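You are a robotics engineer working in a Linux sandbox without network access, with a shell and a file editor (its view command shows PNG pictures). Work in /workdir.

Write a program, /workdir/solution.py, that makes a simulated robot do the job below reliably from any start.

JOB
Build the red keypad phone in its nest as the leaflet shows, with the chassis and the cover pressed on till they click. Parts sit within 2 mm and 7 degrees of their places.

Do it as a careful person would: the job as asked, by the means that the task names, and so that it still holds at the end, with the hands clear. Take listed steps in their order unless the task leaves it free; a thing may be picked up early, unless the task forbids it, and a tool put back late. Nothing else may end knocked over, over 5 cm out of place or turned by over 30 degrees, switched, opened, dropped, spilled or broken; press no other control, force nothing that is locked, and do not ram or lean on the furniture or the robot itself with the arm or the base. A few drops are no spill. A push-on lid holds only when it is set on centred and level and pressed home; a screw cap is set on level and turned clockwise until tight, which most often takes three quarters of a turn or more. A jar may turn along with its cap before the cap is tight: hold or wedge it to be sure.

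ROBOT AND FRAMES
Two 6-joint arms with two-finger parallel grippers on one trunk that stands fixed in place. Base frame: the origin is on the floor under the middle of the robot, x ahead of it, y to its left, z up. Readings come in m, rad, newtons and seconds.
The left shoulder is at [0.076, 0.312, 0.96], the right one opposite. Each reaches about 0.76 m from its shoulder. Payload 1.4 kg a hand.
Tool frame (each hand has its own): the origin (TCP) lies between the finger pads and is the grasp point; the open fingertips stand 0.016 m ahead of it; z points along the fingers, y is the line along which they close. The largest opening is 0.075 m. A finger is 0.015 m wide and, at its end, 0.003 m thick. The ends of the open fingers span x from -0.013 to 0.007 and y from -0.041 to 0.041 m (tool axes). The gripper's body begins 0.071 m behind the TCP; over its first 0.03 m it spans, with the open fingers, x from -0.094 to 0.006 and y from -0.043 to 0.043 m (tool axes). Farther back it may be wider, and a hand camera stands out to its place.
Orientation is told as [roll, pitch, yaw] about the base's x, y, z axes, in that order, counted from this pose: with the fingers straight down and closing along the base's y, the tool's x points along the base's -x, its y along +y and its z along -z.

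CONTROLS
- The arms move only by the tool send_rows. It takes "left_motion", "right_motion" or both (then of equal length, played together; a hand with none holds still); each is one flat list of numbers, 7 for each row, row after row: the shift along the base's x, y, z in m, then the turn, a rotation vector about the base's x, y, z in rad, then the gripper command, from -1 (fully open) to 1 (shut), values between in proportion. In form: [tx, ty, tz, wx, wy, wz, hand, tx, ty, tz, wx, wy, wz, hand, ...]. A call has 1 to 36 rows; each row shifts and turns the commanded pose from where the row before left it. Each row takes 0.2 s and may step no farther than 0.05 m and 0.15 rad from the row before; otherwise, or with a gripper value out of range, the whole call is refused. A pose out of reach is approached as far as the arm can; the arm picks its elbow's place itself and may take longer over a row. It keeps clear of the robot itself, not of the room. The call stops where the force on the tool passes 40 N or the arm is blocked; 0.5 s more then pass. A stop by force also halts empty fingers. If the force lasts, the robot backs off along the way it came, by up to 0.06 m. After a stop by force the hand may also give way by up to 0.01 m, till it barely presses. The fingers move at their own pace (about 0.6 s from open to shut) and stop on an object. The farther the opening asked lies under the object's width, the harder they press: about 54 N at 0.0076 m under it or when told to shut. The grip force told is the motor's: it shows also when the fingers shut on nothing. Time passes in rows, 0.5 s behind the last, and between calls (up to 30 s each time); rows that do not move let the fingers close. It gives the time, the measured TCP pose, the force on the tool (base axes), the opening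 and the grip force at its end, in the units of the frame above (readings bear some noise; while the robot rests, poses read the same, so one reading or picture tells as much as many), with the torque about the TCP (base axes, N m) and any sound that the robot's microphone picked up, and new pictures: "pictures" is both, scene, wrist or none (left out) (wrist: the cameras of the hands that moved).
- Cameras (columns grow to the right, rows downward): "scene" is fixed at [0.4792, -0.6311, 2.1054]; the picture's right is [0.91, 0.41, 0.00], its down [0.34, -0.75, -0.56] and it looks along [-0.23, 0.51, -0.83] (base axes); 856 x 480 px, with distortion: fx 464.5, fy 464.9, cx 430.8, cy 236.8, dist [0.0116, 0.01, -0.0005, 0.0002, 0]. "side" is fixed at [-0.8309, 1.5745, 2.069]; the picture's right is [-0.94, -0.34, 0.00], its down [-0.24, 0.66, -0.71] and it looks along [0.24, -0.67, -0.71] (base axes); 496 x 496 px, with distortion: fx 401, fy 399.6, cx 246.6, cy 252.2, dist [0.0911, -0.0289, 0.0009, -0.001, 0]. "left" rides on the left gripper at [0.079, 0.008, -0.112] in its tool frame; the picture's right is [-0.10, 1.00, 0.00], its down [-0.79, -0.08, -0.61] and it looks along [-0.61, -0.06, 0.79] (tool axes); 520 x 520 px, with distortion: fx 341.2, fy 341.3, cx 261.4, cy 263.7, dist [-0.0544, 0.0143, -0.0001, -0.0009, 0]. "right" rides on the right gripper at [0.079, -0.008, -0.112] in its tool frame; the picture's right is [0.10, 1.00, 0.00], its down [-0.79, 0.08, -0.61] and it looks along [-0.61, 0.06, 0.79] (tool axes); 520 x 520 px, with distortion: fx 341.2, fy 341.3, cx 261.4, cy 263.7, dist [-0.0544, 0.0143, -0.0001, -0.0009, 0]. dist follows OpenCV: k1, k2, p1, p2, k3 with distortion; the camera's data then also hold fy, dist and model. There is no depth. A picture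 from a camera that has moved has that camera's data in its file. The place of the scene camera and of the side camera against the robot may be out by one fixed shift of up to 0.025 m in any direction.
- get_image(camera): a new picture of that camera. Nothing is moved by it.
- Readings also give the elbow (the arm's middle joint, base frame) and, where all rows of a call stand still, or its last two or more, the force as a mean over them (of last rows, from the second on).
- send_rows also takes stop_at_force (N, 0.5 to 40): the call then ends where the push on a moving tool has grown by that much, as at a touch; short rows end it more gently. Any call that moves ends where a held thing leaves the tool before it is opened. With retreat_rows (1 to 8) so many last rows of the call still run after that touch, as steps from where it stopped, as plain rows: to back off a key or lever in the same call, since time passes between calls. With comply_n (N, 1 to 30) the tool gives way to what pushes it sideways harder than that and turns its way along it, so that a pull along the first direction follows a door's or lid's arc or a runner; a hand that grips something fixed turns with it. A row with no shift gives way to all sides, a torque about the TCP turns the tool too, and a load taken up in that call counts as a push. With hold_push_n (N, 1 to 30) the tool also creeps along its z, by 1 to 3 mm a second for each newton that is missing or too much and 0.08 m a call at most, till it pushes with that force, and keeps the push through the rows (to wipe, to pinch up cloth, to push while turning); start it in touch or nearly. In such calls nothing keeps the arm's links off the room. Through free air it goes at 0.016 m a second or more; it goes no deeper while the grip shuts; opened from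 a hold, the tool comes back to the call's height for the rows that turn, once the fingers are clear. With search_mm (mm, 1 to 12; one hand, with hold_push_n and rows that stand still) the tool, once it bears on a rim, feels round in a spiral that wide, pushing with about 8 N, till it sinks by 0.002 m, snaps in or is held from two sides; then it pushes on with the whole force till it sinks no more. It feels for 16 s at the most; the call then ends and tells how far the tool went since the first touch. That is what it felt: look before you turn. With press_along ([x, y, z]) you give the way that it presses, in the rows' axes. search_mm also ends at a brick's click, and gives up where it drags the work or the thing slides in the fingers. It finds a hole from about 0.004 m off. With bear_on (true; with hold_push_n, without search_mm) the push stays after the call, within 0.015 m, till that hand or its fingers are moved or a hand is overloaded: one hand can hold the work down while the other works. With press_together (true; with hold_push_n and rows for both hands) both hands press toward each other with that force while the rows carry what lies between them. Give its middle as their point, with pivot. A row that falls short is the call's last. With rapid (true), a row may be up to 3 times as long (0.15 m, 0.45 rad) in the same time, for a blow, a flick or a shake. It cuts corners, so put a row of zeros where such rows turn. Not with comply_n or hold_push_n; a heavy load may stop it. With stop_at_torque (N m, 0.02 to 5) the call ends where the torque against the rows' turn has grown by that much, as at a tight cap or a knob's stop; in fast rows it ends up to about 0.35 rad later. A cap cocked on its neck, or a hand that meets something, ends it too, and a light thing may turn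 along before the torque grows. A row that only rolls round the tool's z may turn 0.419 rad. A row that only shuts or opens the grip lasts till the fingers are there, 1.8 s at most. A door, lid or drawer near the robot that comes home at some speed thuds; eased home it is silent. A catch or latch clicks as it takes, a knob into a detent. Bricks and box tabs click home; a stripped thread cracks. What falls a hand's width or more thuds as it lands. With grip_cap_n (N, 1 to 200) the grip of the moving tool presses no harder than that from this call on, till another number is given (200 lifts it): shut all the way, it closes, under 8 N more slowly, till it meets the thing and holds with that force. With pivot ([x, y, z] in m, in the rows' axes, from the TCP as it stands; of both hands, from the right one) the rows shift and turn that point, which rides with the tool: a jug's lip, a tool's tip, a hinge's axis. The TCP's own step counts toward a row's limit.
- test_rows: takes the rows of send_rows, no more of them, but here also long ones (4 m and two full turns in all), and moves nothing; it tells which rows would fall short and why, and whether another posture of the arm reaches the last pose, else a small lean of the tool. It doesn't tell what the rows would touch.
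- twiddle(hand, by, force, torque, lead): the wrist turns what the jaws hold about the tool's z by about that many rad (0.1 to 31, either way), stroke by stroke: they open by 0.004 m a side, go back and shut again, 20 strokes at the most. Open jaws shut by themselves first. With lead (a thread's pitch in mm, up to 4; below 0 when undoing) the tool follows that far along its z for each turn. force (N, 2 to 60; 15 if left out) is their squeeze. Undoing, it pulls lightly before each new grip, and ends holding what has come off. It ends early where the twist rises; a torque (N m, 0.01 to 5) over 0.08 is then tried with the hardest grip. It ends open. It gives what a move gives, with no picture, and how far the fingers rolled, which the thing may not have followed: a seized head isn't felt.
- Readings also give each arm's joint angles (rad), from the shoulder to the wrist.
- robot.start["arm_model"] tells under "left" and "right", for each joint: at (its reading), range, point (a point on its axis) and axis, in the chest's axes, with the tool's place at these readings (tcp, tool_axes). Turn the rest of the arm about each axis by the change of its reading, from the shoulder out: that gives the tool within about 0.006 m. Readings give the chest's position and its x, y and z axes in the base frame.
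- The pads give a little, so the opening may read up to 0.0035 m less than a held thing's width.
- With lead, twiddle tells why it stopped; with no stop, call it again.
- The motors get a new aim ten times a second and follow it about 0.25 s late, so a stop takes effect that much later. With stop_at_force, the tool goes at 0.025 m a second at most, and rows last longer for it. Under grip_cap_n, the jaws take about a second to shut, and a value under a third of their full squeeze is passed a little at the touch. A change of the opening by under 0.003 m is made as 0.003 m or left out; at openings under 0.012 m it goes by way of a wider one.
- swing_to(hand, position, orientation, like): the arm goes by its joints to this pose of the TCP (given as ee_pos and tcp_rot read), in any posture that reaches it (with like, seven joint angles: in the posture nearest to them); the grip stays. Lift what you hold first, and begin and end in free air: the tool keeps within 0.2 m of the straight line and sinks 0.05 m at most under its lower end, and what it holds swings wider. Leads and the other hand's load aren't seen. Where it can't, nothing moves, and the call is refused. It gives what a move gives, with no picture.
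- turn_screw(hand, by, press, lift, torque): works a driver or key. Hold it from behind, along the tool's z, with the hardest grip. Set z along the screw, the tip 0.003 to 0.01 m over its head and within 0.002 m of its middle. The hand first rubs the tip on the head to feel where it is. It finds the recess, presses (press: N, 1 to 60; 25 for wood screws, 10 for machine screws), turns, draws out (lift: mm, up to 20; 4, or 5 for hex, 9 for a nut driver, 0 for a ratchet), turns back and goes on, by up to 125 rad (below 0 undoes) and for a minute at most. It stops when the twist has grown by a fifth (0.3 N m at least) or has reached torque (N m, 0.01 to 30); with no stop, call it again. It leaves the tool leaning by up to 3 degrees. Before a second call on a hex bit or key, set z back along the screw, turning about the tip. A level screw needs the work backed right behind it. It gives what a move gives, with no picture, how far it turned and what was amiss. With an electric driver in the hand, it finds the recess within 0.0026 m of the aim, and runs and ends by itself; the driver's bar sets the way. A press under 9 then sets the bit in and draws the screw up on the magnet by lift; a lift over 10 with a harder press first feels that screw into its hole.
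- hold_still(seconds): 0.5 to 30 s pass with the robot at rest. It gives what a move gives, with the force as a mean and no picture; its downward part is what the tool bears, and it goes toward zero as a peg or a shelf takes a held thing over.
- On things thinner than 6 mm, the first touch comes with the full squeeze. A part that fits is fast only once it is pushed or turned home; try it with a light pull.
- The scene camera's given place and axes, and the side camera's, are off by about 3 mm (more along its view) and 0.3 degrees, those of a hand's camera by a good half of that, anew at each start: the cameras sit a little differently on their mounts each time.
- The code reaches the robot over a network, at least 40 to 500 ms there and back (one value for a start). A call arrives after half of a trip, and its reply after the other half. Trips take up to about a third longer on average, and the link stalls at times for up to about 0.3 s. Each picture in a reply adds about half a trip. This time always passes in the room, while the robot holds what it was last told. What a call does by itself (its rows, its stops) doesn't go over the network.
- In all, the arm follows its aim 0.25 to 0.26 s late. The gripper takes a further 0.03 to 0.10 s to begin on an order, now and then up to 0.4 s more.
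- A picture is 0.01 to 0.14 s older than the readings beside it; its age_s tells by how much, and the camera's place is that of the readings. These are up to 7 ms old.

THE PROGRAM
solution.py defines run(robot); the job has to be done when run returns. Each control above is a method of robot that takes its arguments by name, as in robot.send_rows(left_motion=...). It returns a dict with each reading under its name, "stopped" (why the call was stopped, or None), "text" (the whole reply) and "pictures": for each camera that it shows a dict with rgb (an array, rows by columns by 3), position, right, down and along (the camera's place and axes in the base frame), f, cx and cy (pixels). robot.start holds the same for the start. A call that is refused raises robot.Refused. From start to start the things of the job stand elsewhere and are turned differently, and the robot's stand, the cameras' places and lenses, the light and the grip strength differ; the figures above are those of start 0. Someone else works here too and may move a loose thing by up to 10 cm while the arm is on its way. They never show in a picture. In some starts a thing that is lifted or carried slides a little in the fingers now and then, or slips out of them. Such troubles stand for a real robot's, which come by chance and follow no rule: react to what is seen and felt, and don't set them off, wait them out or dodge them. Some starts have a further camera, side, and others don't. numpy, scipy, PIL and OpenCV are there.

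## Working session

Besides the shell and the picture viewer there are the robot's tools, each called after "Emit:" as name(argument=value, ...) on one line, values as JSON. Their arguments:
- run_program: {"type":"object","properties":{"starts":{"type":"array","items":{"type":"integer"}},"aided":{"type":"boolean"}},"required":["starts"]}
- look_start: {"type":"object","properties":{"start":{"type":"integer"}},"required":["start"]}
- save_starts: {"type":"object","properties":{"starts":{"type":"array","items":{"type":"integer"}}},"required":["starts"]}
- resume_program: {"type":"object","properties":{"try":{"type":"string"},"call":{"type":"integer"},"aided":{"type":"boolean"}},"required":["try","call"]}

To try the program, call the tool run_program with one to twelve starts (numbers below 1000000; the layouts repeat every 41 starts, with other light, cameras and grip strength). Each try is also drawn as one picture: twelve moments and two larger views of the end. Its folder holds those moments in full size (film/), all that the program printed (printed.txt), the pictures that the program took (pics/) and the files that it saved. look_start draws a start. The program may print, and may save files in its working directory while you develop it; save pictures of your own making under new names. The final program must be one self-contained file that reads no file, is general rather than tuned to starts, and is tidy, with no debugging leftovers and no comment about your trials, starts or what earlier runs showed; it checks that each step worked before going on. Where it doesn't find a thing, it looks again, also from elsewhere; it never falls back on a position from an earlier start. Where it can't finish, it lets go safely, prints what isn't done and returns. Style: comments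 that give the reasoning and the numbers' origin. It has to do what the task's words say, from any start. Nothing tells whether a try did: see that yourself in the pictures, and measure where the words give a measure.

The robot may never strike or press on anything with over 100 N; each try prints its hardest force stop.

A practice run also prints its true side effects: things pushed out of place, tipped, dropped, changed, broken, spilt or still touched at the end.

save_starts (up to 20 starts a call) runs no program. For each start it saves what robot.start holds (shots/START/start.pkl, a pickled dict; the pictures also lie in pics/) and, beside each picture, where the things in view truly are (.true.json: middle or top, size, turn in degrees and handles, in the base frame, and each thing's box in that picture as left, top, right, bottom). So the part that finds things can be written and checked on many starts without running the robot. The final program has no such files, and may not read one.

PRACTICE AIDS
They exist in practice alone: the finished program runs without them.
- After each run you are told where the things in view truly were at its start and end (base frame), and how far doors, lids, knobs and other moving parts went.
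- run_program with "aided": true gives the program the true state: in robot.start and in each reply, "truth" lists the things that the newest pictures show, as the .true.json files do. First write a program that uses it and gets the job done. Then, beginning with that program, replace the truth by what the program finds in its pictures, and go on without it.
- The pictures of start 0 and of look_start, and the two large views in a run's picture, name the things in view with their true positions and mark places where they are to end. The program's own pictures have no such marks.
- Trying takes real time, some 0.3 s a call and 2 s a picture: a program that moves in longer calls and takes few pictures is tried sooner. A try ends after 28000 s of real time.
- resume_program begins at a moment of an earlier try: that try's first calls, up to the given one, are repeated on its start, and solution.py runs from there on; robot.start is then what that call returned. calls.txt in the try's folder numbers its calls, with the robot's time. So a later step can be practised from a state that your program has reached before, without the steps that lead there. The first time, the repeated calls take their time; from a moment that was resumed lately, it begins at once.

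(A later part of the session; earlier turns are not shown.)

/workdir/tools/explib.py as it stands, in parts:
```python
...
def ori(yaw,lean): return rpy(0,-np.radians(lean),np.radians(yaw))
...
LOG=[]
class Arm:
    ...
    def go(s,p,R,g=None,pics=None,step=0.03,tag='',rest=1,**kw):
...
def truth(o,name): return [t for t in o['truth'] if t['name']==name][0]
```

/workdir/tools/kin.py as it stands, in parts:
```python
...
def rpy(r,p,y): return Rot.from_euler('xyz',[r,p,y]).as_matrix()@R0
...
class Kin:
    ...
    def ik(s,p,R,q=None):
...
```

View /workdir/view/parts.png

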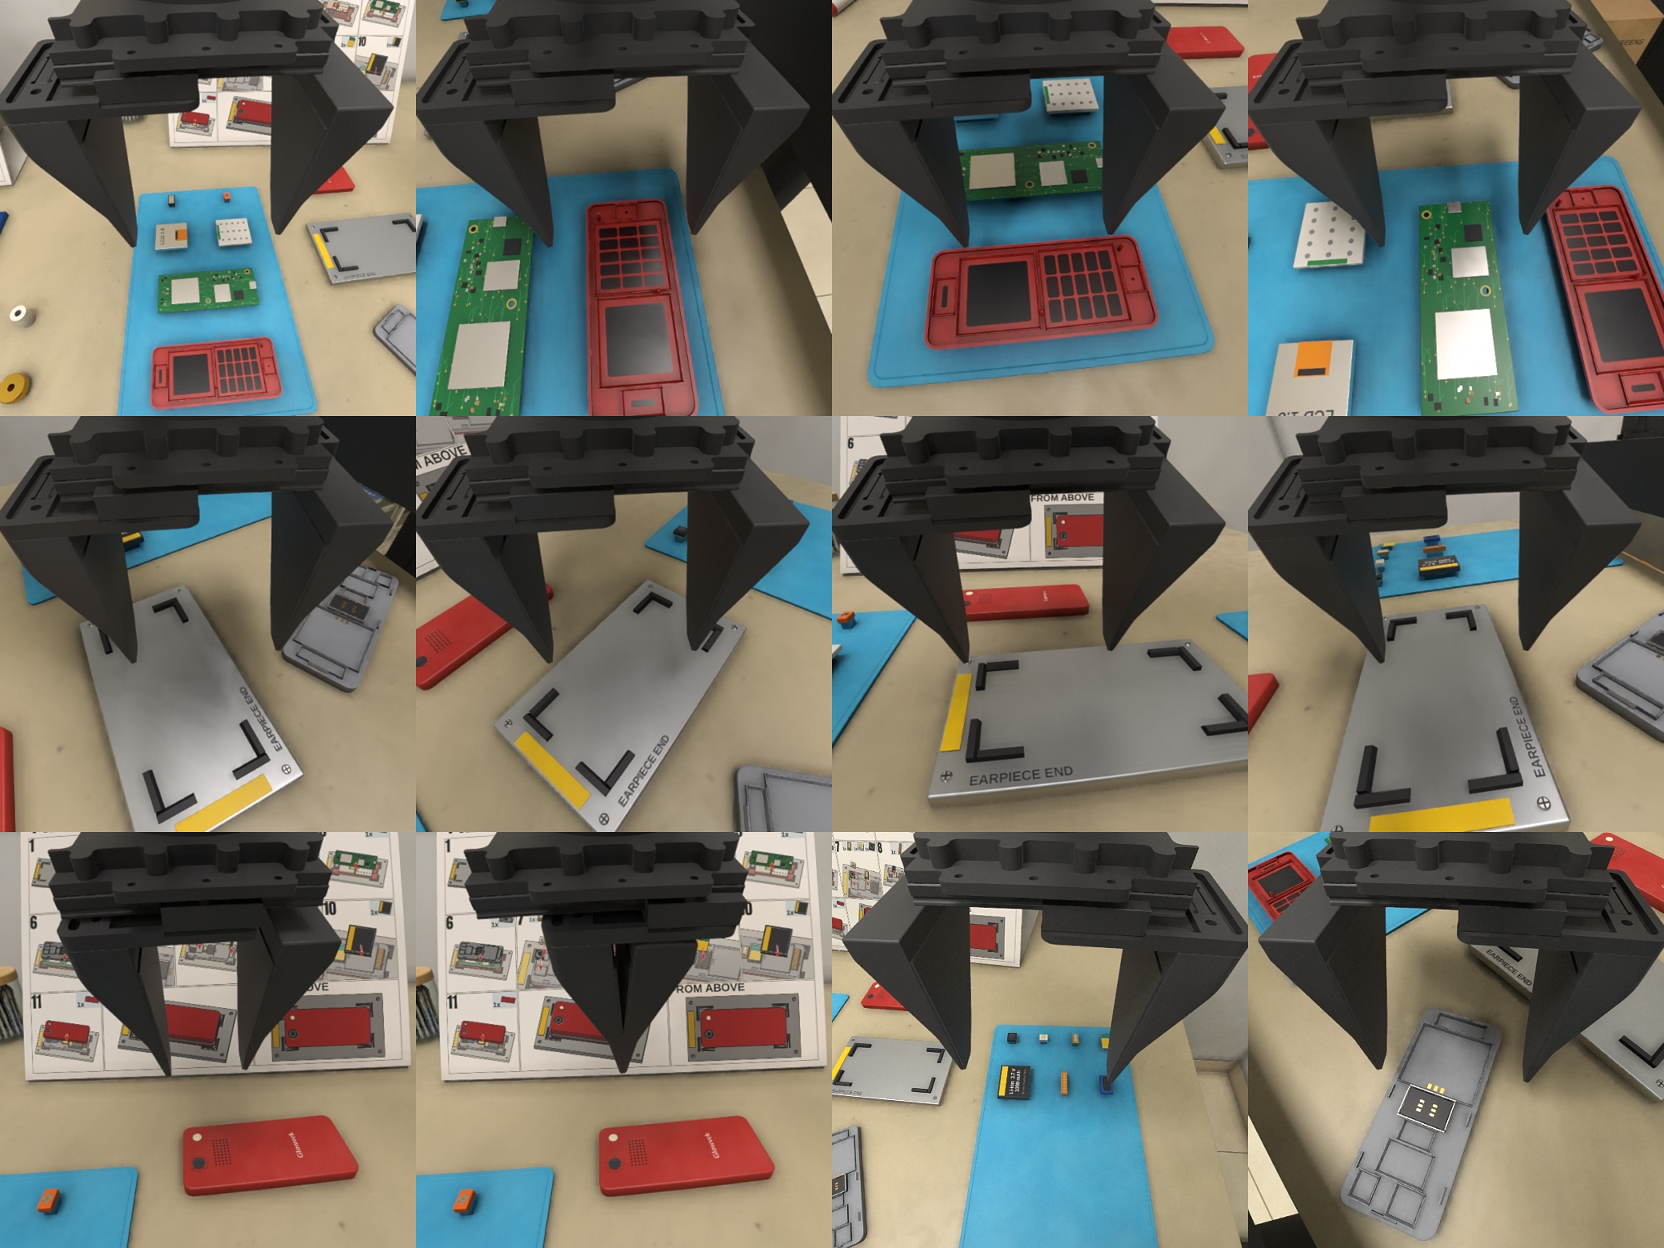

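```bash
cd /workdir; cat > tools/plot.py <<'E'
import numpy as np,cv2
COL=[(200,0,0),(0,140,0),(0,0,220),(0,160,200),(160,0,160),(120,120,0),(0,0,0)]
def panel(series,title='',w=700,h=200,xs=None,dots=False):
    im=np.full((h,w,3),255,np.uint8)
    a=np.concatenate([np.asarray(s,float) for s in series]); lo,hi=np.nanmin(a),np.nanmax(a); hi+=1e-9
    Y=lambda v:(h-12-(v-lo)/(hi-lo)*(h-30))
    st=10**np.floor(np.log10((hi-lo)/2)); 
    if (hi-lo)/st>10: st*=2
    for g in np.arange(np.ceil(lo/st)*st,hi,st):
        cv2.line(im,(40,int(Y(g))),(w,int(Y(g))),(220,220,220)); cv2.putText(im,f'{g:.3g}',(0,int(Y(g))+4),0,0.35,(0,0,0))
    if xs is not None: xl=min(np.min(x) for x in xs); xh=max(np.max(x) for x in xs)+1e-9
    for k,s in enumerate(series):
        s=np.asarray(s,float); x=np.linspace(45,w-5,len(s)) if xs is None else 45+(np.asarray(xs[k])-xl)/(xh-xl)*(w-50)
        P=np.c_[x,Y(s)].astype(np.int32)
        if not dots: cv2.polylines(im,[P],False,COL[k%7],1,cv2.LINE_AA)
        for p in P: cv2.circle(im,tuple(map(int,p)),2 if dots else 1,COL[k%7],-1)
    cv2.putText(im,title+('' if xs is None else f' x {xl:.3g}..{xh:.3g}'),(50,12),0,0.45,(0,0,0)); return im
def grid(ims,n):
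    ims=list(ims)
    while len(ims)%n: ims.append(ims[0]*0+255)
    return np.vstack([np.hstack(ims[i:i+n]) for i in range(0,len(ims),n)])
E
cat > tools/a7.py <<'E'
import pickle,sys; sys.path.insert(0,'tools')
from kin import *; from plot import *
np.set_printoptions(precision=1,suppress=True,linewidth=200)
st=pickle.load(open('shots/4/start.pkl','rb'))
l=pickle.load(open('runs/006_start4/log.pkl','rb'))
K=Kin(st,'left')
v=[o for o in l if o['side']=='left']
qm=np.array([K.ik(np.array(o['left_ee_pos']),rpy(*o['left_tcp_rot']),np.array(o['left_joint angles'])[K.idx])[0] for o in v])
qr=np.array([np.array(o['left_joint angles'])[K.idx] for o in v])
qc=np.array([K.ik(*o['cmd'],q)[0] for o,q in zip(v,qm)])
i=[k for k,o in enumerate(v) if o['tag'].startswith('step')]
ims=[]
for j in range(6):
    ims.append(panel([1000*(qc[i,j]-qc[i[0],j]),1000*(qr[i,j]-qc[i[0],j])],f'j{j} mrad cmd, meas'))
    ims.append(panel([1000*(qc[1:i[0],j]-qr[1:i[0],j])],f'j{j} cmd-meas vs last move',xs=[np.clip(np.diff(qc[:i[0],j]),-.2,.2)],dots=True,w=700))
cv2.imwrite('view/p.png',grid(ims,2))
print([round(o['clock'],1) for o in v[40:60]])
E
python3 tools/a7.py
```

```text
[91.0, 91.9, 92.8, 93.7, 94.7, 95.5, 96.4, 97.3, 98.2, 99.1, 100.0, 100.9, 101.8, 102.6, 103.6, 104.5, 105.4, 106.2, 107.1, 108.1]
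```

View /workdir/view/p.png

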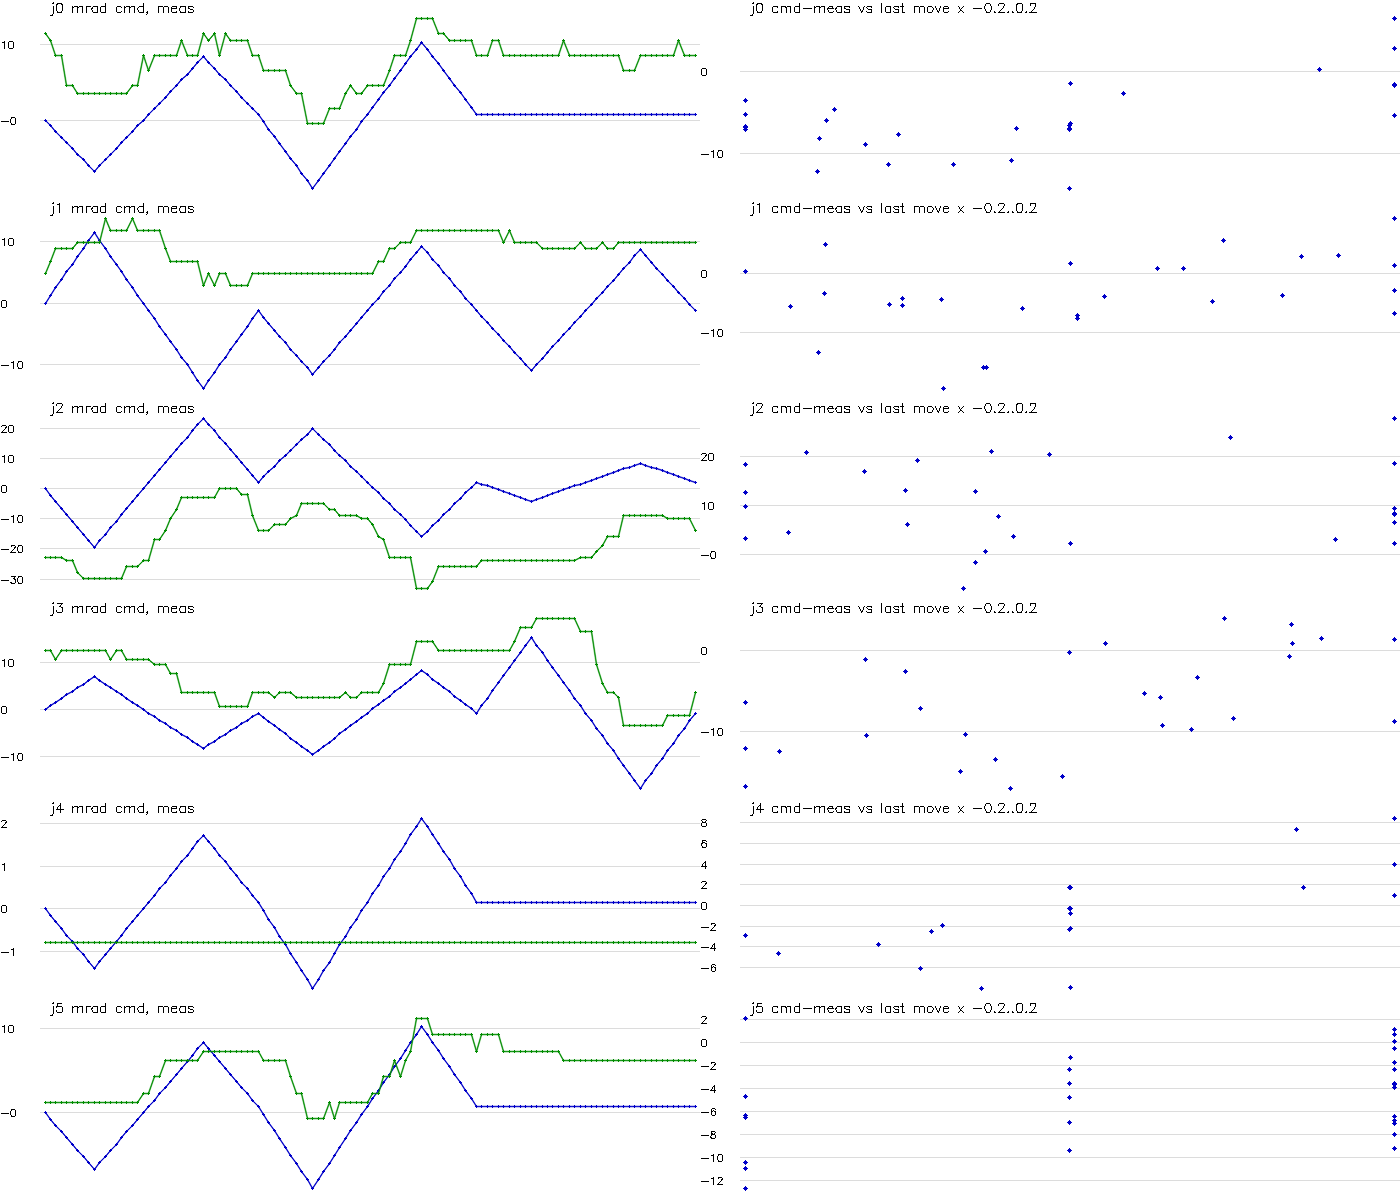

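```bash
mkdir -p /workdir/src; cd /workdir; cat > src/10_geom.py <<'E'
import cv2
import numpy as np
from scipy.spatial.transform import Rotation

MM = 0.001
DEG = np.pi / 180


# ---------------------------------------------------------------- geometry

def turn(vector):
    return Rotation.from_rotvec(vector).as_matrix()


def turn_of(matrix):
    return Rotation.from_matrix(matrix).as_rotvec()


def pose(rotation, position):
    frame = np.eye(4)
    frame[:3, :3], frame[:3, 3] = rotation, position
    return frame


def flat_pose(x, y, z, yaw=0.0):
    return pose(turn([0, 0, yaw]), [x, y, z])


def inverse(frame):
    return pose(frame[:3, :3].T, -frame[:3, :3].T @ frame[:3, 3])


def apply(frame, points):
    return np.asarray(points) @ frame[:3, :3].T + frame[:3, 3]


def nudged(frame, step):
    """The frame after a shift step[:3] and a turn step[3:] in its own axes."""
    return frame @ pose(turn(step[3:]), step[:3])


def step_between(start, end):
    """The step for which nudged(start, step) is end."""
    relative = inverse(start) @ end
    return np.r_[relative[:3, 3], turn_of(relative[:3, :3])]


def yaw_of(frame):
    return np.arctan2(frame[1, 0], frame[0, 0])


def wrapped(angle):
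    return (angle + np.pi) % (2 * np.pi) - np.pi

E
cat > tools/boot.py <<'E'
# first camera poses from the true boxes, then top views of a plane
import pickle,sys; sys.path.insert(0,'tools')
exec(open('src/10_geom.py').read())
from scipy.optimize import least_squares
np.set_printoptions(precision=2,suppress=True,linewidth=200)
def camT(p):
    U,_,V=np.linalg.svd(np.c_[p['right'],p['down'],p['along']]); return pose(U@V,p['position'])
def proj(p,T,X):
    d=apply(inverse(T),X); x=d[...,0]/d[...,2]; y=d[...,1]/d[...,2]
    k1,k2,p1,p2,k3=p['dist']; r2=x*x+y*y; g=1+k1*r2+k2*r2*r2+k3*r2**3
    return np.stack([p['cx']+p['f']*(x*g+2*p1*x*y+p2*(r2+2*x*x)), p['cy']+p['fy']*(y*g+p1*(r2+2*y*y)+2*p2*x*y)],-1)
def corners(t):
    s=np.array(t['size'])/2
    return apply(flat_pose(*t['centre'],t['yaw']*DEG),[[a*s[0],b*s[1],c*s[2]] for a in(-1,1) for b in(-1,1) for c in(-1,1)])
if __name__=='__main__':
    l=pickle.load(open('runs/006_start4/log.pkl','rb'))
    P=[o for o in l if o['pictures']]
    import json,glob
    print(P[3]['truth'][:3], P[3]['pictures']['left'].keys())
    print(len(glob.glob('runs/006_start4/pics/*true*')))
    for s in range(12):
      st=pickle.load(open(f'shots/{s}/start.pkl','rb'))
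      for c in ('left','right'):
        p=st['pictures'][c]; T=camT(p); out=[]
        for t in json.load(open(f'shots/{s}/pics/000_{c}.true.json'))['things']:
            if 'box' in t and t['name'] in('display','face shell','small battery','loudspeaker'):
                uv=proj(p,T,corners(t)); out.append((t['name'][:5],np.r_[uv.min(0),uv.max(0)]-t['box']))
        print(s,c,out)
E
python3 tools/boot.py
```

```text
[{'name': 'face shell', 'centre': [0.263, 0.246, 0.755], 'size': [0.124, 0.054, 0.01], 'yaw': -92.0, 'tilt': 0, 'foot_top_z': [0.75, 0.76]}, {'name': 'earpiece', 'centre': [0.494, 0.28, 0.752], 'size': [0.01, 0.018, 0.005], 'yaw': -92.0, 'tilt': 0, 'foot_top_z': [0.75, 0.755]}, {'name': 'display', 'centre': [0.428, 0.283, 0.752], 'size': [0.042, 0.04, 0.005], 'yaw': -92.0, 'tilt': 0, 'foot_top_z': [0.75, 0.755]}] dict_keys(['position', 'right', 'down', 'along', 'f', 'cx', 'cy', 'fy', 'dist', 'model', 'age_s', 'rgb'])
0
0 left [('face ', array([-16.61,   3.78, -10.72,  10.19])), ('displ', array([-14.59,   6.81, -12.22,   7.93]))]
0 right [('louds', array([-12.59,   8.58, -11.91,   9.23]))]
1 left [('face ', array([ 21.17, -13.89,  63.54,  -4.11])), ('displ', array([10.15, -7.54, 12.59, -7.01])), ('louds', array([ 10.03, -26.24,   9.24, -25.81])), ('small', array([  9.33, -22.74,  17.2 , -20.08]))]
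1 right [('louds', array([0.24, 1.96, 2.52, 1.77]))]
2 left [('face ', array([-67.22,  19.99,  -3.34,  19.56])), ('displ', array([ 0.88, 13.02,  2.72, 12.04]))]
2 right [('louds', array([ 1.3 , 18.2 ,  2.31, 18.02])), ('small', array([-0.62, 15.81, -3.29, 14.29]))]
3 left [('face ', array([19.51, -9.26, 29.29, -7.44])), ('displ', array([16.86, -5.46, 19.13, -5.44])), ('small', array([19.43, -9.86, 18.59, -9.68]))]
3 right [('louds', array([-4.77, 11.  , -4.19, 11.57])), ('small', array([-5.46, 11.4 , -5.89, 12.21]))]
4 left [('face ', array([-10.46,  17.93, -12.46,  11.49])), ('displ', array([-10.4 ,  11.02, -10.87,  10.6 ])), ('louds', array([-13.32,   5.47, -11.98,   6.12])), ('small', array([-10.97,   7.16, -11.09,   7.07]))]
4 right [('louds', array([ -5.35, -13.38,  -5.62, -12.57])), ('small', array([ -4.19, -11.42,  -4.77, -10.35]))]
5 left [('face ', array([-19.56, -68.76,  15.19,   7.84])), ('displ', array([-16.95,   0.24, -19.39,  -0.9 ])), ('small', array([-27.24,   0.51, -22.53,   3.02]))]
5 right [('louds', array([3.26, 6.28, 3.45, 7.12])), ('small', array([4.18, 9.37, 3.94, 9.55]))]
6 left [('face ', array([3.01, 6.43, 5.59, 2.14])), ('displ', array([-1.96,  3.91, -1.34,  3.44])), ('small', array([-0.97, -6.4 , -1.59, -6.45]))]
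6 right [('louds', array([-13.91,   3.13, -12.09,   2.97])), ('small', array([-14.17,  -2.99, -14.14,  -4.42]))]
7 left [('face ', array([ 25.49, -15.42,  41.16,  -6.08])), ('displ', array([27.84, -5.66, 30.97, -5.89])), ('small', array([ 31.48, -11.96,  28.43, -13.08]))]
7 right [('louds', array([10.  ,  8.26, 12.72,  9.92])), ('small', array([12.65,  9.27, 15.1 , 11.04]))]
8 left [('face ', array([-148.94,  -54.37,   -2.32,   22.36])), ('displ', array([ -3.07, -12.61,  -1.42, -13.48]))]
8 right [('louds', array([-7.79, -7.02, -7.91, -6.3 ])), ('small', array([ -2.29, -12.6 ,  -3.53, -12.98]))]
9 left [('face ', array([-92.83, -14.28,  -2.38,  -7.05])), ('displ', array([-15.8 ,  -0.61,  -6.94,  -0.18]))]
9 right [('louds', array([ 9.32,  8.54,  8.62, 10.71])), ('small', array([6.58, 6.06, 4.62, 4.72]))]
10 left [('face ', array([-19.81,  19.29, -12.55,  17.8 ])), ('displ', array([-38.18,  13.32,  -8.61,  15.24]))]
10 right [('louds', array([18.61, -5.87, 19.69, -4.35])), ('small', array([23.  , -7.46, 48.92, -5.67]))]
11 left [('face ', array([-15.86, -51.52,  90.16,  38.84])), ('displ', array([-17.93,  25.31, -21.96,  23.29])), ('small', array([-18.32,  -0.15, -19.11,   0.96]))]
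11 right [('louds', array([-8.98, -8.2 , -9.18, -7.23])), ('small', array([ -6.21, -11.54,  -6.66, -12.32]))]
```

```bash
cd /workdir; cat tools/explib.py > solution.py; cat >> solution.py <<'E'
def orbit(A,c,tag,yaws,lean=0,h=0.035,back=0.025):
    A.go([A.p[0],A.p[1],max(A.p[2],0.83)],A.R)
    for yaw in yaws:
        a=np.radians(yaw)
        A.go([c[0]+back*np.cos(a),c[1]+back*np.sin(a),c[2]+h],ori(yaw,lean),pics='wrist',tag=f'{tag} {yaw} {lean}')
def run(robot):
    st=robot.start
    L=Arm(robot,'left'); R=Arm(robot,'right')
    T=lambda n: truth(st,n)['centre']
    L.go([0.3,0.25,0.96],ori(-90,35))
    R.go([0.3,-0.04,0.90],ori(0,0),g=1,rest=4)
    for y,z in((0.03,0.95),(0.02,0.94)): L.go([0.3,y,z],ori(-90,40),pics='wrist',tag='finger side')
    L.go([0.3,0.06,0.95],ori(-90,40))
    R.go([0.3,-0.05,0.90],ori(90,0),g=0.5,rest=4)
    L.go([0.3,0.07,0.95],ori(-90,40),pics='wrist',tag='finger back')
    L.go([0.3,0.3,0.95],ori(0,0))
    R.go([0.3,-0.2,0.9],ori(0,0),g=-1)
    orbit(R,T('battery cover'),'cover',[-90,-45,0,45,90],lean=-10)
    orbit(R,T('chassis'),'chassis',[-90,-45,0,45,90],lean=-10,h=0.025)
    R.go([0.3,-0.4,0.95],ori(0,0),g=-1)
    L.go([0.45,0.1,1.0],ori(0,45),pics='wrist',tag='leaf')
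    lf=truth(L.last,'keypad phone leaflet'); print(lf)
    a=np.radians(lf['yaw']+90); c=np.array(lf['centre']); ex=np.array([np.cos(a),np.sin(a),0]); ey=np.array([-np.sin(a),np.cos(a),0])
    for z in (1.0,0.92):
        for y in (0.12,0.04,-0.04):
            p=c+ex*(-0.0965+(z-0.74)*0.42-0.05)+ey*y; p[2]=z
            L.go(p,ori(lf['yaw']+90,45),pics='wrist',tag='leaf')
    L.go([0.35,0.35,0.98],ori(0,20))
    R.go([0.4,-0.2,1.0],ori(0,45))
    for z in (1.0,0.92):
        for y in (-0.04,-0.13):
            p=c+ex*(-0.0965+(z-0.74)*0.42-0.05)+ey*y; p[2]=z
            R.go(p,ori(lf['yaw']+90,45),pics='wrist',tag='leaf')
    pickle.dump(LOG,open('log.pkl','wb'))
E
```

```text
(no output)
```

Emit:
run_program(starts=[11], aided=true)

```text
start 11: the program ran to its end; ended at 74 s after 31 calls; force stops 0; side effects: none; picture: runs/007_start11/film.png
truly, at the start (base frame, m): face shell middle [0.246, 0.292, 0.755], turned -98.0 degrees; earpiece middle [0.479, 0.301, 0.752], turned -98.0 degrees; display middle [0.414, 0.311, 0.752], turned -98.0 degrees; keypad middle [0.402, 0.227, 0.752], turned -98.0 degrees; microphone middle [0.468, 0.218, 0.752], turned -98.0 degrees; main board middle [0.331, 0.28, 0.751], turned -98.0 degrees; camera middle [0.478, -0.152, 0.753], turned -89.0 degrees; torch lamp middle [0.479, -0.196, 0.753], turned -89.0 degrees; loudspeaker middle [0.413, -0.278, 0.753], turned -89.0 degrees; vibration motor middle [0.48, -0.24, 0.753], turned -89.0 degrees; small battery middle [0.41, -0.164, 0.753], turned -89.0 degrees; aerial middle [0.411, -0.226, 0.753], turned -89.0 degrees; test card middle [0.481, -0.284, 0.75], turned -89.0 degrees; chassis middle [0.243, -0.308, 0.749], turned -89.0 degrees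; battery cover middle [0.231, 0.053, 0.744], turned 92.0 degrees; blue parts mat middle [0.359, -0.221, 0.745], turned -89.0 degrees
truly, at the end (base frame, m): face shell middle [0.246, 0.292, 0.755], turned -98.0 degrees; earpiece middle [0.479, 0.301, 0.752], turned -98.0 degrees; display middle [0.414, 0.311, 0.752], turned -98.0 degrees; keypad middle [0.402, 0.227, 0.752], turned -98.0 degrees; microphone middle [0.468, 0.218, 0.752], turned -98.0 degrees; main board middle [0.331, 0.28, 0.751], turned -98.0 degrees; small battery middle [0.41, -0.164, 0.753], turned -89.0 degrees; chassis middle [0.243, -0.308, 0.749], turned -89.0 degrees; battery cover middle [0.231, 0.053, 0.744], turned 92.0 degrees; keypad phone leaflet middle [0.638, 0.085, 0.873], turned -87.0 degrees; blue parts mat middle [0.353, 0.277, 0.745], turned -98.0 degrees; stop sleeve middle [0.339, 0.454, 0.752], turned -90.0 degrees; thumb nut middle [0.269, 0.444, 0.747], turned -90.0 degrees; stop sleeve middle [0.339, 0.506, 0.752], turned -90.0 degrees; thumb nut middle [0.269, 0.502, 0.747], turned -90.0 degrees; stop sleeve middle [0.339, 0.558, 0.752], turned -90.0 degrees
REACH/STOP finger side None
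REACH/STOP finger side None
REACH/STOP  None
skip cover -90 -10
{'name': 'keypad phone leaflet', 'centre': [0.638, 0.085, 0.873], 'size': [0.42, 0.193, 0.265], 'yaw': -87.0, 'tilt': 0, 'foot_top_z': [0.74, 1.005]}
skip leaf
skip leaf
skip leaf
```

```bash
cd /workdir; cat > tools/a6.py <<'E'
import pickle,sys,cv2,numpy as np
l=pickle.load(open('runs/007_start11/log.pkl','rb'))
for o in l:
    for line in o['text'].split('\n'):
        if 'reach' in line: print(o['tag'],line)
P=[o for o in l if o['pictures']]
print([(i,o['tag']) for i,o in enumerate(P)])
ims=[list(o['pictures'].values())[0]['rgb'][::-1,::-1,::-1] for o in P]
def sheet(name,idx,n,sc=1):
    a=[ims[i] for i in idx]
    while len(a)%n: a.append(a[0]*0)
    im=np.vstack([np.hstack(a[i:i+n]) for i in range(0,len(a),n)])
    cv2.imwrite('view/'+name,cv2.resize(im,None,fx=sc,fy=sc,interpolation=cv2.INTER_CUBIC))
sheet('parts.png',[0,1,2]+list(range(len(P)-6,len(P))),3,1)
E
python3 tools/a6.py
```

```text
finger side left hand out of reach, approached as far as the arm can: row 8 (row 8: the arm would meet the other arm; short by 0.023 m and 0.017 rad)
finger side left hand out of reach, approached as far as the arm can: row 1 (row 1: the arm would meet the other arm; short by 0.018 m and 0.0 rad)
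 right hand out of reach, approached as far as the arm can: row 2 (row 2: the arm would meet the other arm; short by 0.0 m and 0.07 rad)
[(0, 'finger side'), (1, 'finger side'), (2, 'finger back'), (3, 'cover -45 -10'), (4, 'cover 0 -10'), (5, 'cover 45 -10'), (6, 'cover 90 -10'), (7, 'chassis -90 -10'), (8, 'chassis -45 -10'), (9, 'chassis 0 -10'), (10, 'chassis 45 -10'), (11, 'chassis 90 -10'), (12, 'leaf'), (13, 'leaf'), (14, 'leaf'), (15, 'leaf'), (16, 'leaf'), (17, 'leaf'), (18, 'leaf'), (19, 'leaf')]
```

View /workdir/view/parts.png

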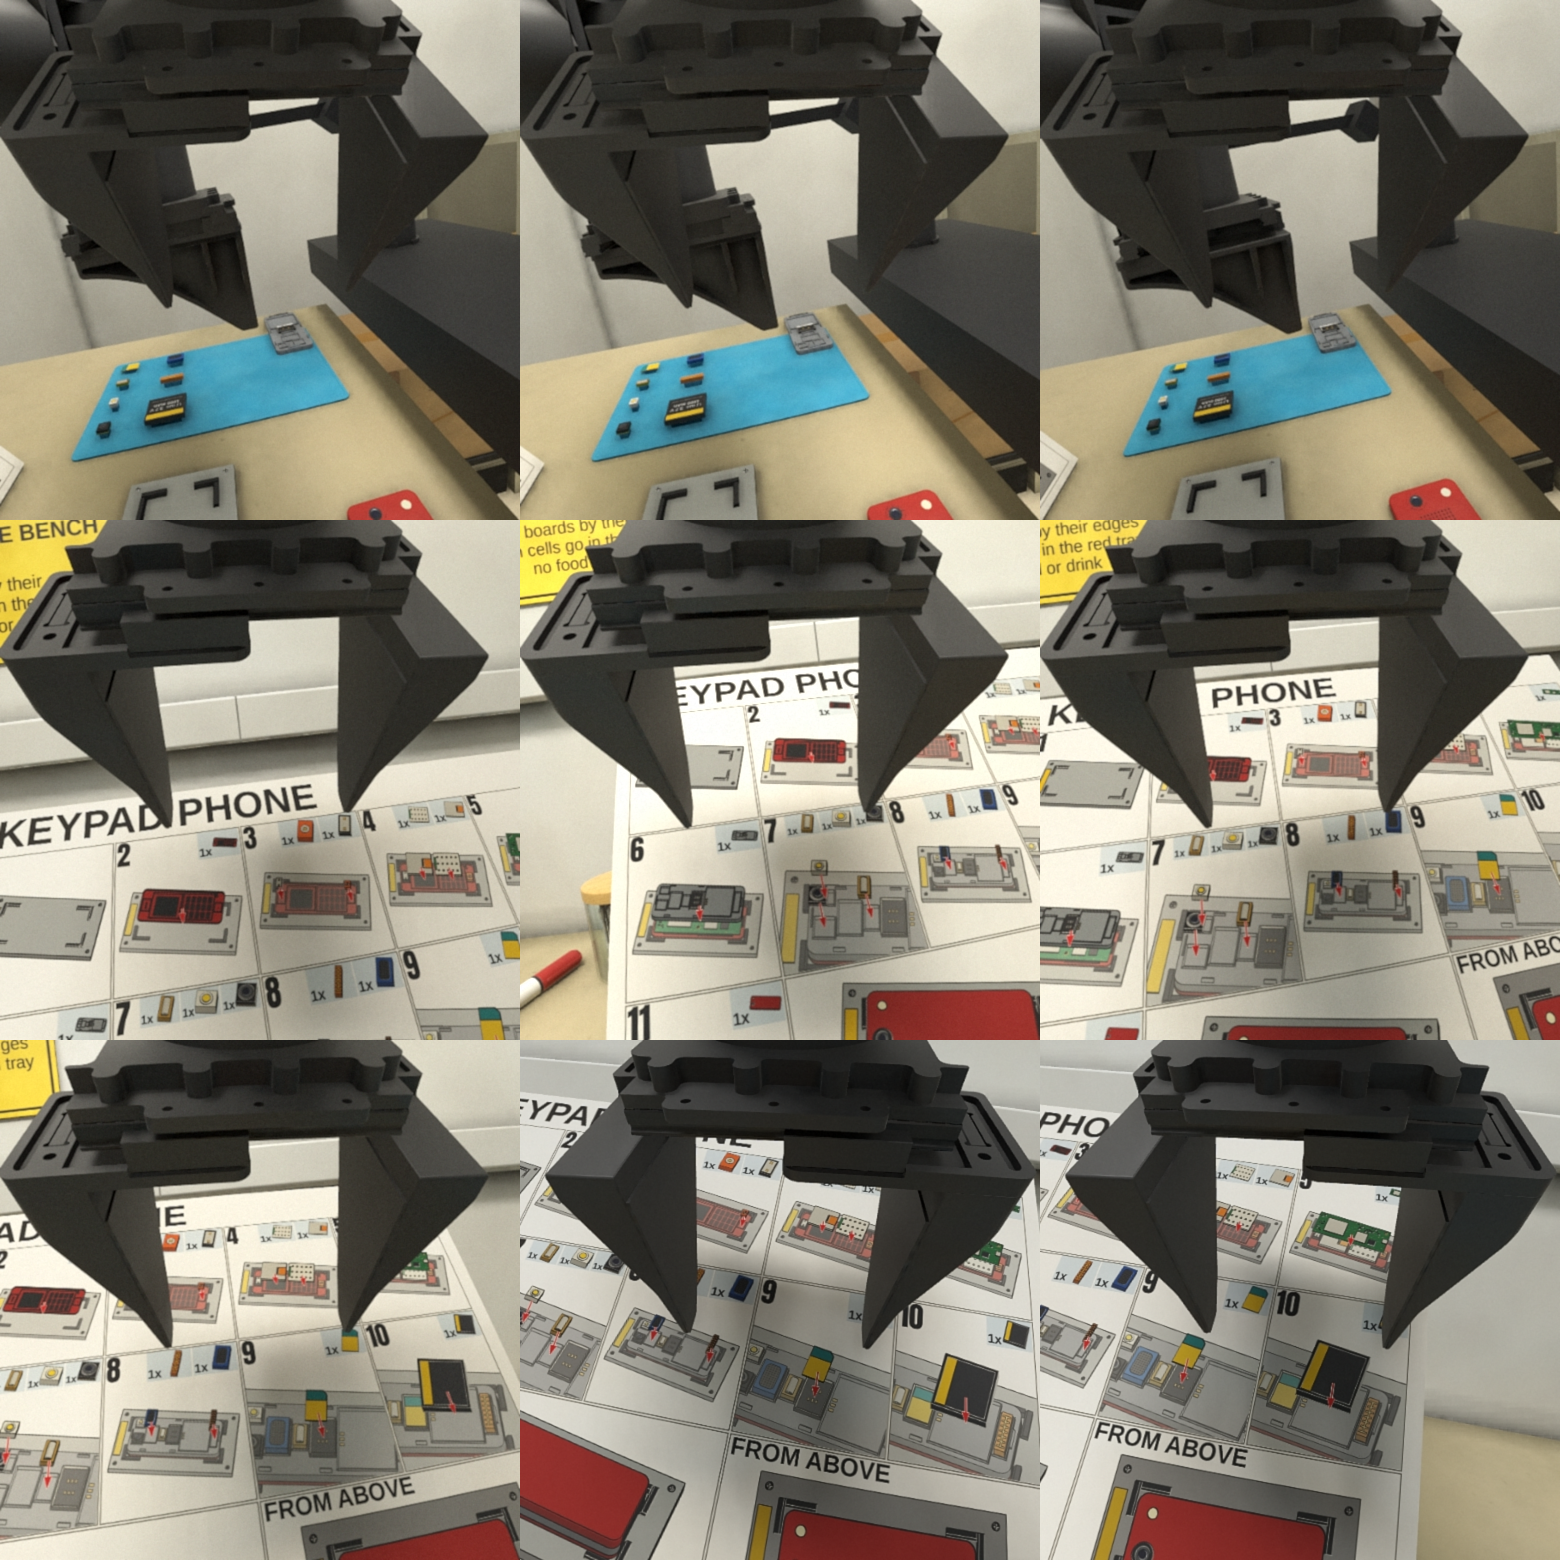

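```bash
cd /workdir; cat > tools/a6.py <<'E'
import pickle,sys,cv2,numpy as np
l=pickle.load(open('runs/007_start11/log.pkl','rb'))
P=[o for o in l if o['pictures']]
im=P[2]['pictures']['left']['rgb'][::-1,::-1,::-1]
g=lambda a:(255*(a/255.)**0.5).astype('u1')
a=cv2.resize(g(im[200:350,150:300]),None,fx=4,fy=4,interpolation=cv2.INTER_CUBIC)
st=pickle.load(open('shots/0/start.pkl','rb'))
im=st['pictures']['right']['rgb'][::-1,::-1,::-1]
l=pickle.load(open('runs/005_start0/log.pkl','rb'))
im=l[6]['pictures']['left']['rgb'][::-1,::-1,::-1]
b=cv2.resize(g(im[245:320,125:200]),None,fx=8,fy=8,interpolation=cv2.INTER_CUBIC)
c=cv2.resize(g(im[235:310,320:395]),None,fx=8,fy=8,interpolation=cv2.INTER_CUBIC)
cv2.imwrite('view/p.png',np.hstack([a,b,c]))
E
python3 tools/a6.py
```

```text
(no output)
```

View /workdir/view/p.png

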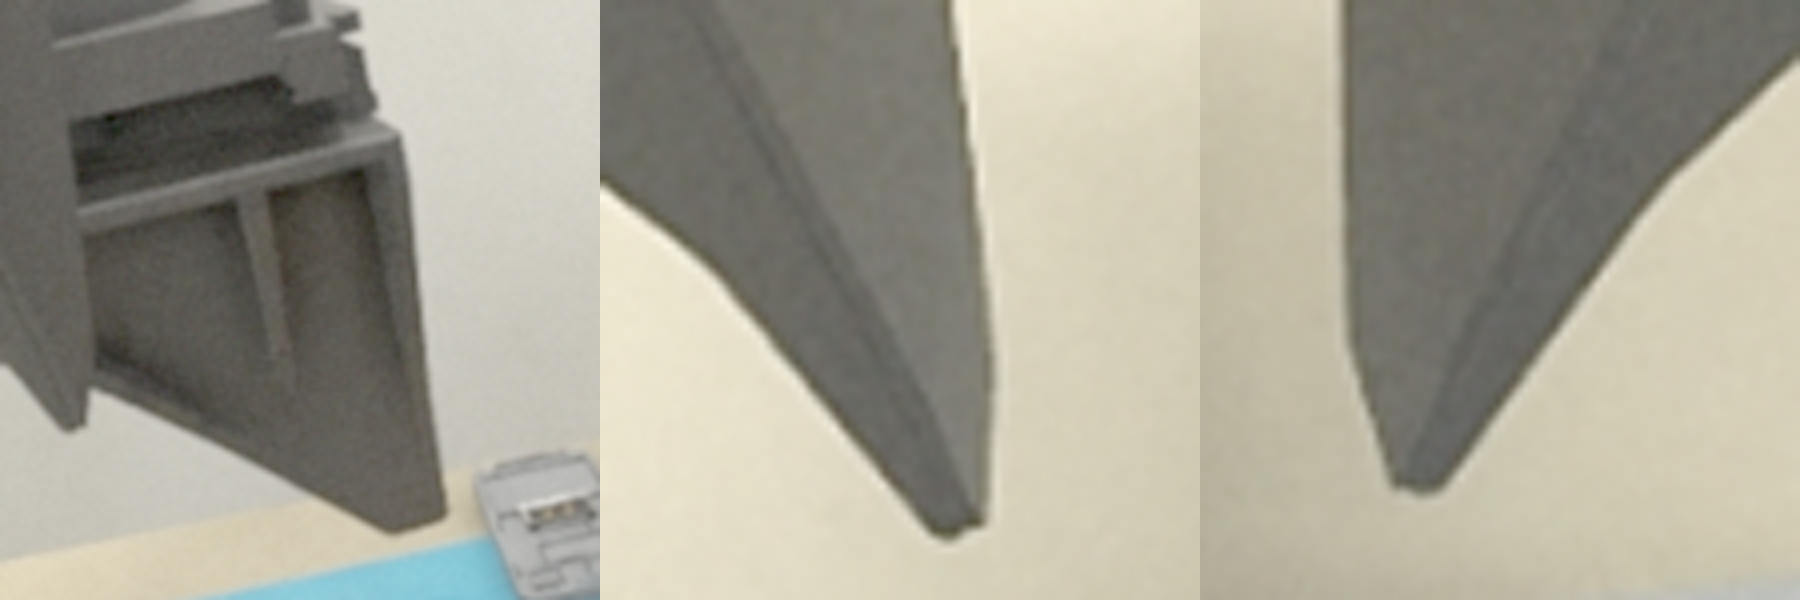

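```bash
cd /workdir; cat > tools/fing.py <<'E'
# finger silhouette: joint fit of corner points and per-start mount errors
import pickle,sys; sys.path.insert(0,'tools')
from boot import *
from kin import rpy
from scipy.ndimage import map_coordinates
data=[]
def add(o,side,key):
    p=o['pictures'][side]; tool=pose(rpy(*o[side+'_tcp_rot']),o[side+'_ee_pos'])
    data.append(dict(p=p,side=side,key=(key,side),w=o[side+'_opening'],M=inverse(tool)@camT(p),g=cv2.GaussianBlur(p['rgb'].astype('f4').max(2),(0,0),0.6)))
for s in range(43):
    st=pickle.load(open(f'shots/{s}/start.pkl','rb'))
    for side in('left','right'): add(st,side,s)
for o in pickle.load(open('runs/006_start4/log.pkl','rb')):
    if o['tag'].startswith('grip') or (o['pictures'] and o['tag'][:4] in('nest','shel','batt','aeri')): add(o,o['side'],4)
for side in('left','right'):
    Ms=np.array([d['M'] for d in data if d['side']==side]); print(side,'\n',np.round(Ms.mean(0),5).tolist(),Ms.std(0).max())
    Mm=Ms.mean(0); U,_,V=np.linalg.svd(Mm[:3,:3]); Mm[:3,:3]=U@V
    for d in data:
        if d['side']==side: d['M']=Mm
print(sorted(set(d['w'] for d in data)))
V=np.array([[6.5,0,16],[-4,0,16],[-50,0,-25],[6.5,2.3,16],[6.5,6,-10],[6.5,20,-45]],float)
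SEG=[(0,1,.2,.8,5),(1,2,.05,.8,25),(3,4,.08,.9,20),(4,5,.1,.8,15),(0,3,.4,.6,2)]
keys=sorted(set(d['key'] for d in data)); ME={k:np.zeros(6) for k in keys}
def pts(d,V,me):
    T=nudged(d['M'],me); out=[];tan=[];ins=[]
    for sg in(-1,1):
        W=V*MM; W[:,1]=sg*(W[:,1]+d['w']/2)
        for a,b,t0,t1,n in SEG:
            if d['w']<0.02 and a<2 and b<3: continue
            t=np.linspace(t0,t1,n)[:,None]; X=W[a]*(1-t)+W[b]*t
            out.append(X); tan.append(X+(W[b]-W[a])*1e-3); ins.append(np.repeat([[0,sg*(d['w']/2+0.002),-0.01]],n,0))
    f=lambda A:proj(d['p'],T,np.vstack(A))
    u=f(out); t=f(tan)-u; t/=np.linalg.norm(t,axis=1)[:,None]; n=np.c_[-t[:,1],t[:,0]]
    n*=np.sign(((u-f(ins))*n).sum(1))[:,None]
    return u,n
for it,L in enumerate([14,10,8,6,4,3,2,2,2]):
    for d in data:
        u,n=pts(d,V,ME[d['key']]); ts=np.arange(-L,L+.01,.25)
        Q=u[:,None]+n[:,None]*ts[None,:,None]; pr=map_coordinates(d['g'],[Q[...,1],Q[...,0]],order=3,prefilter=False)
        g=np.gradient(pr,axis=1)*4; gg=g*(pr<170)
        k=np.clip(gg.argmax(1),1,len(ts)-2); r=np.arange(len(k)); a,b,c=g[r,k-1],g[r,k],g[r,k+1]
        off=ts[k]+.25*np.clip(.5*(a-c)/np.minimum(a-2*b+c,-1e-6),-1,1)
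        d['m']=u+n*off[:,None]; d['n']=n; d['wt']=(b>15)*1.0
    free=[(0,0),(0,2),(1,0),(2,0),(3,1),(4,1),(4,2),(5,1),(5,0),(3,0),(4,0),(3,2),(1,2)]
    N=len(free)+6*len(keys); H=np.zeros((N,N)); B=np.zeros(N); R=[]
    for d in data:
        me=ME[d['key']]; res=lambda V,me:((pts(d,V,me)[0]-d['m'])*d['n']).sum(1)
        r=res(V,me); J=np.zeros((len(r),N)); k0=len(free)+6*keys.index(d['key'])
        for i,(a,b) in enumerate(free): V2=V.copy(); V2[a,b]+=.01; J[:,i]=(res(V2,me)-r)/.01
        for i in range(6): e=np.zeros(6); e[i]=1e-5; J[:,k0+i]=(res(V,me+e)-r)/1e-5
        w=d['wt']/(1+(r/(L/8+.1))**2)/0.5**2; H+=J.T@(J*w[:,None]); B-=J.T@(w*r); R.append(r[d['wt']>0])
    for i in range(len(free)): H[i,i]+=1/1.**2
    for i,k in enumerate(keys):
        s=np.array([1.5e-3]*3+[.003]*3); j=len(free)+6*i+np.arange(6); H[j,j]+=1/s**2; B[j]-=ME[k]/s**2
    x=np.linalg.solve(H,B)
    for i,(a,b) in enumerate(free): V[a,b]+=x[i]
    for i,k in enumerate(keys): ME[k]=ME[k]+x[len(free)+6*i:][:6]
    print(L,np.median(np.abs(np.concatenate(R))),V.round(2).tolist())
E=np.array(list(ME.values()))*1000; print(E.mean(0),E.std(0),np.abs(E).max(0))
pickle.dump((V,ME),open('tools/fing.pkl','wb'))
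ims=[]
for d in [data[0],data[1]]+[d for d in data if d['w']<0.07 and d['side']=='left'][1:]:
    u,n=pts(d,V,ME[d['key']]); im=cv2.resize(d['p']['rgb'][180:380,110:410,::-1],None,fx=2,fy=2)
    for a in u: cv2.circle(im,tuple(((a-[110,180]+.5)*2).astype(int)),1,(0,255,0),-1)
    ims.append(im)
cv2.imwrite('view/p.png',np.vstack([np.hstack(ims[:3]),np.hstack(ims[3:6])]))
E
time python3 tools/fing.py
```

```text
left 
 [[-0.09719, -0.78696, -0.6093, 0.07879], [0.99526, -0.07671, -0.05967, 0.00776], [0.00022, -0.61222, 0.79069, -0.11195], [0.0, 0.0, 0.0, 1.0]] 0.0010644795764617665
right 
 [[0.09792, -0.78703, -0.6091, 0.07898], [0.99519, 0.07762, 0.05969, -0.00755], [0.0003, -0.61201, 0.79085, -0.11305], [0.0, 0.0, 0.0, 1.0]] 0.0010102540155360463
[0.0, 0.0079, 0.0191, 0.0379, 0.0559, 0.0749, 0.075, 0.0751]
14 2.1303490288555635 [[5.8, 0.0, 15.25], [-6.62, 0.0, 15.99], [-34.05, 0.0, -25.0], [5.94, 2.54, 15.36], [6.36, 7.06, -11.82], [7.1, 20.04, -45.0]]
10 0.23565350426362414 [[5.58, 0.0, 15.11], [-6.22, 0.0, 15.2], [-35.31, 0.0, -25.0], [6.33, 2.5, 15.4], [6.66, 7.17, -12.56], [7.45, 19.8, -45.0]]
8 0.10399181023239959 [[5.44, 0.0, 15.09], [-6.26, 0.0, 15.12], [-35.38, 0.0, -25.0], [6.3, 2.51, 15.5], [6.6, 7.22, -12.49], [7.34, 19.94, -45.0]]
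6 0.09783924371004095 [[5.41, 0.0, 15.09], [-6.29, 0.0, 15.09], [-35.41, 0.0, -25.0], [6.28, 2.51, 15.54], [6.53, 7.26, -12.4], [7.18, 20.12, -45.0]]
4 0.09359584003686927 [[5.4, 0.0, 15.09], [-6.3, 0.0, 15.08], [-35.46, 0.0, -25.0], [6.28, 2.51, 15.54], [6.47, 7.29, -12.31], [7.01, 20.31, -45.0]]
3 0.08937965333463171 [[5.4, 0.0, 15.09], [-6.3, 0.0, 15.07], [-35.51, 0.0, -25.0], [6.28, 2.51, 15.54], [6.42, 7.31, -12.25], [6.89, 20.45, -45.0]]
2 0.0852600336074669 [[5.39, 0.0, 15.09], [-6.29, 0.0, 15.07], [-35.57, 0.0, -25.0], [6.28, 2.51, 15.54], [6.38, 7.33, -12.2], [6.81, 20.55, -45.0]]
2 0.08179101347921938 [[5.39, 0.0, 15.09], [-6.29, 0.0, 15.08], [-35.6, 0.0, -25.0], [6.27, 2.51, 15.55], [6.36, 7.34, -12.17], [6.76, 20.6, -45.0]]
2 0.0811221897602037 [[5.39, 0.0, 15.09], [-6.28, 0.0, 15.08], [-35.62, 0.0, -25.0], [6.26, 2.51, 15.56], [6.35, 7.35, -12.16], [6.74, 20.63, -45.0]]
[-0.13 -0.02 -0.01 -0.03  0.32  0.47] [1.   0.98 2.07 1.26 0.99 1.47] [3.05 2.46 7.43 2.97 3.02 5.02]
real	0m35.774s
user	0m54.733s
sys	0m4.556s
```

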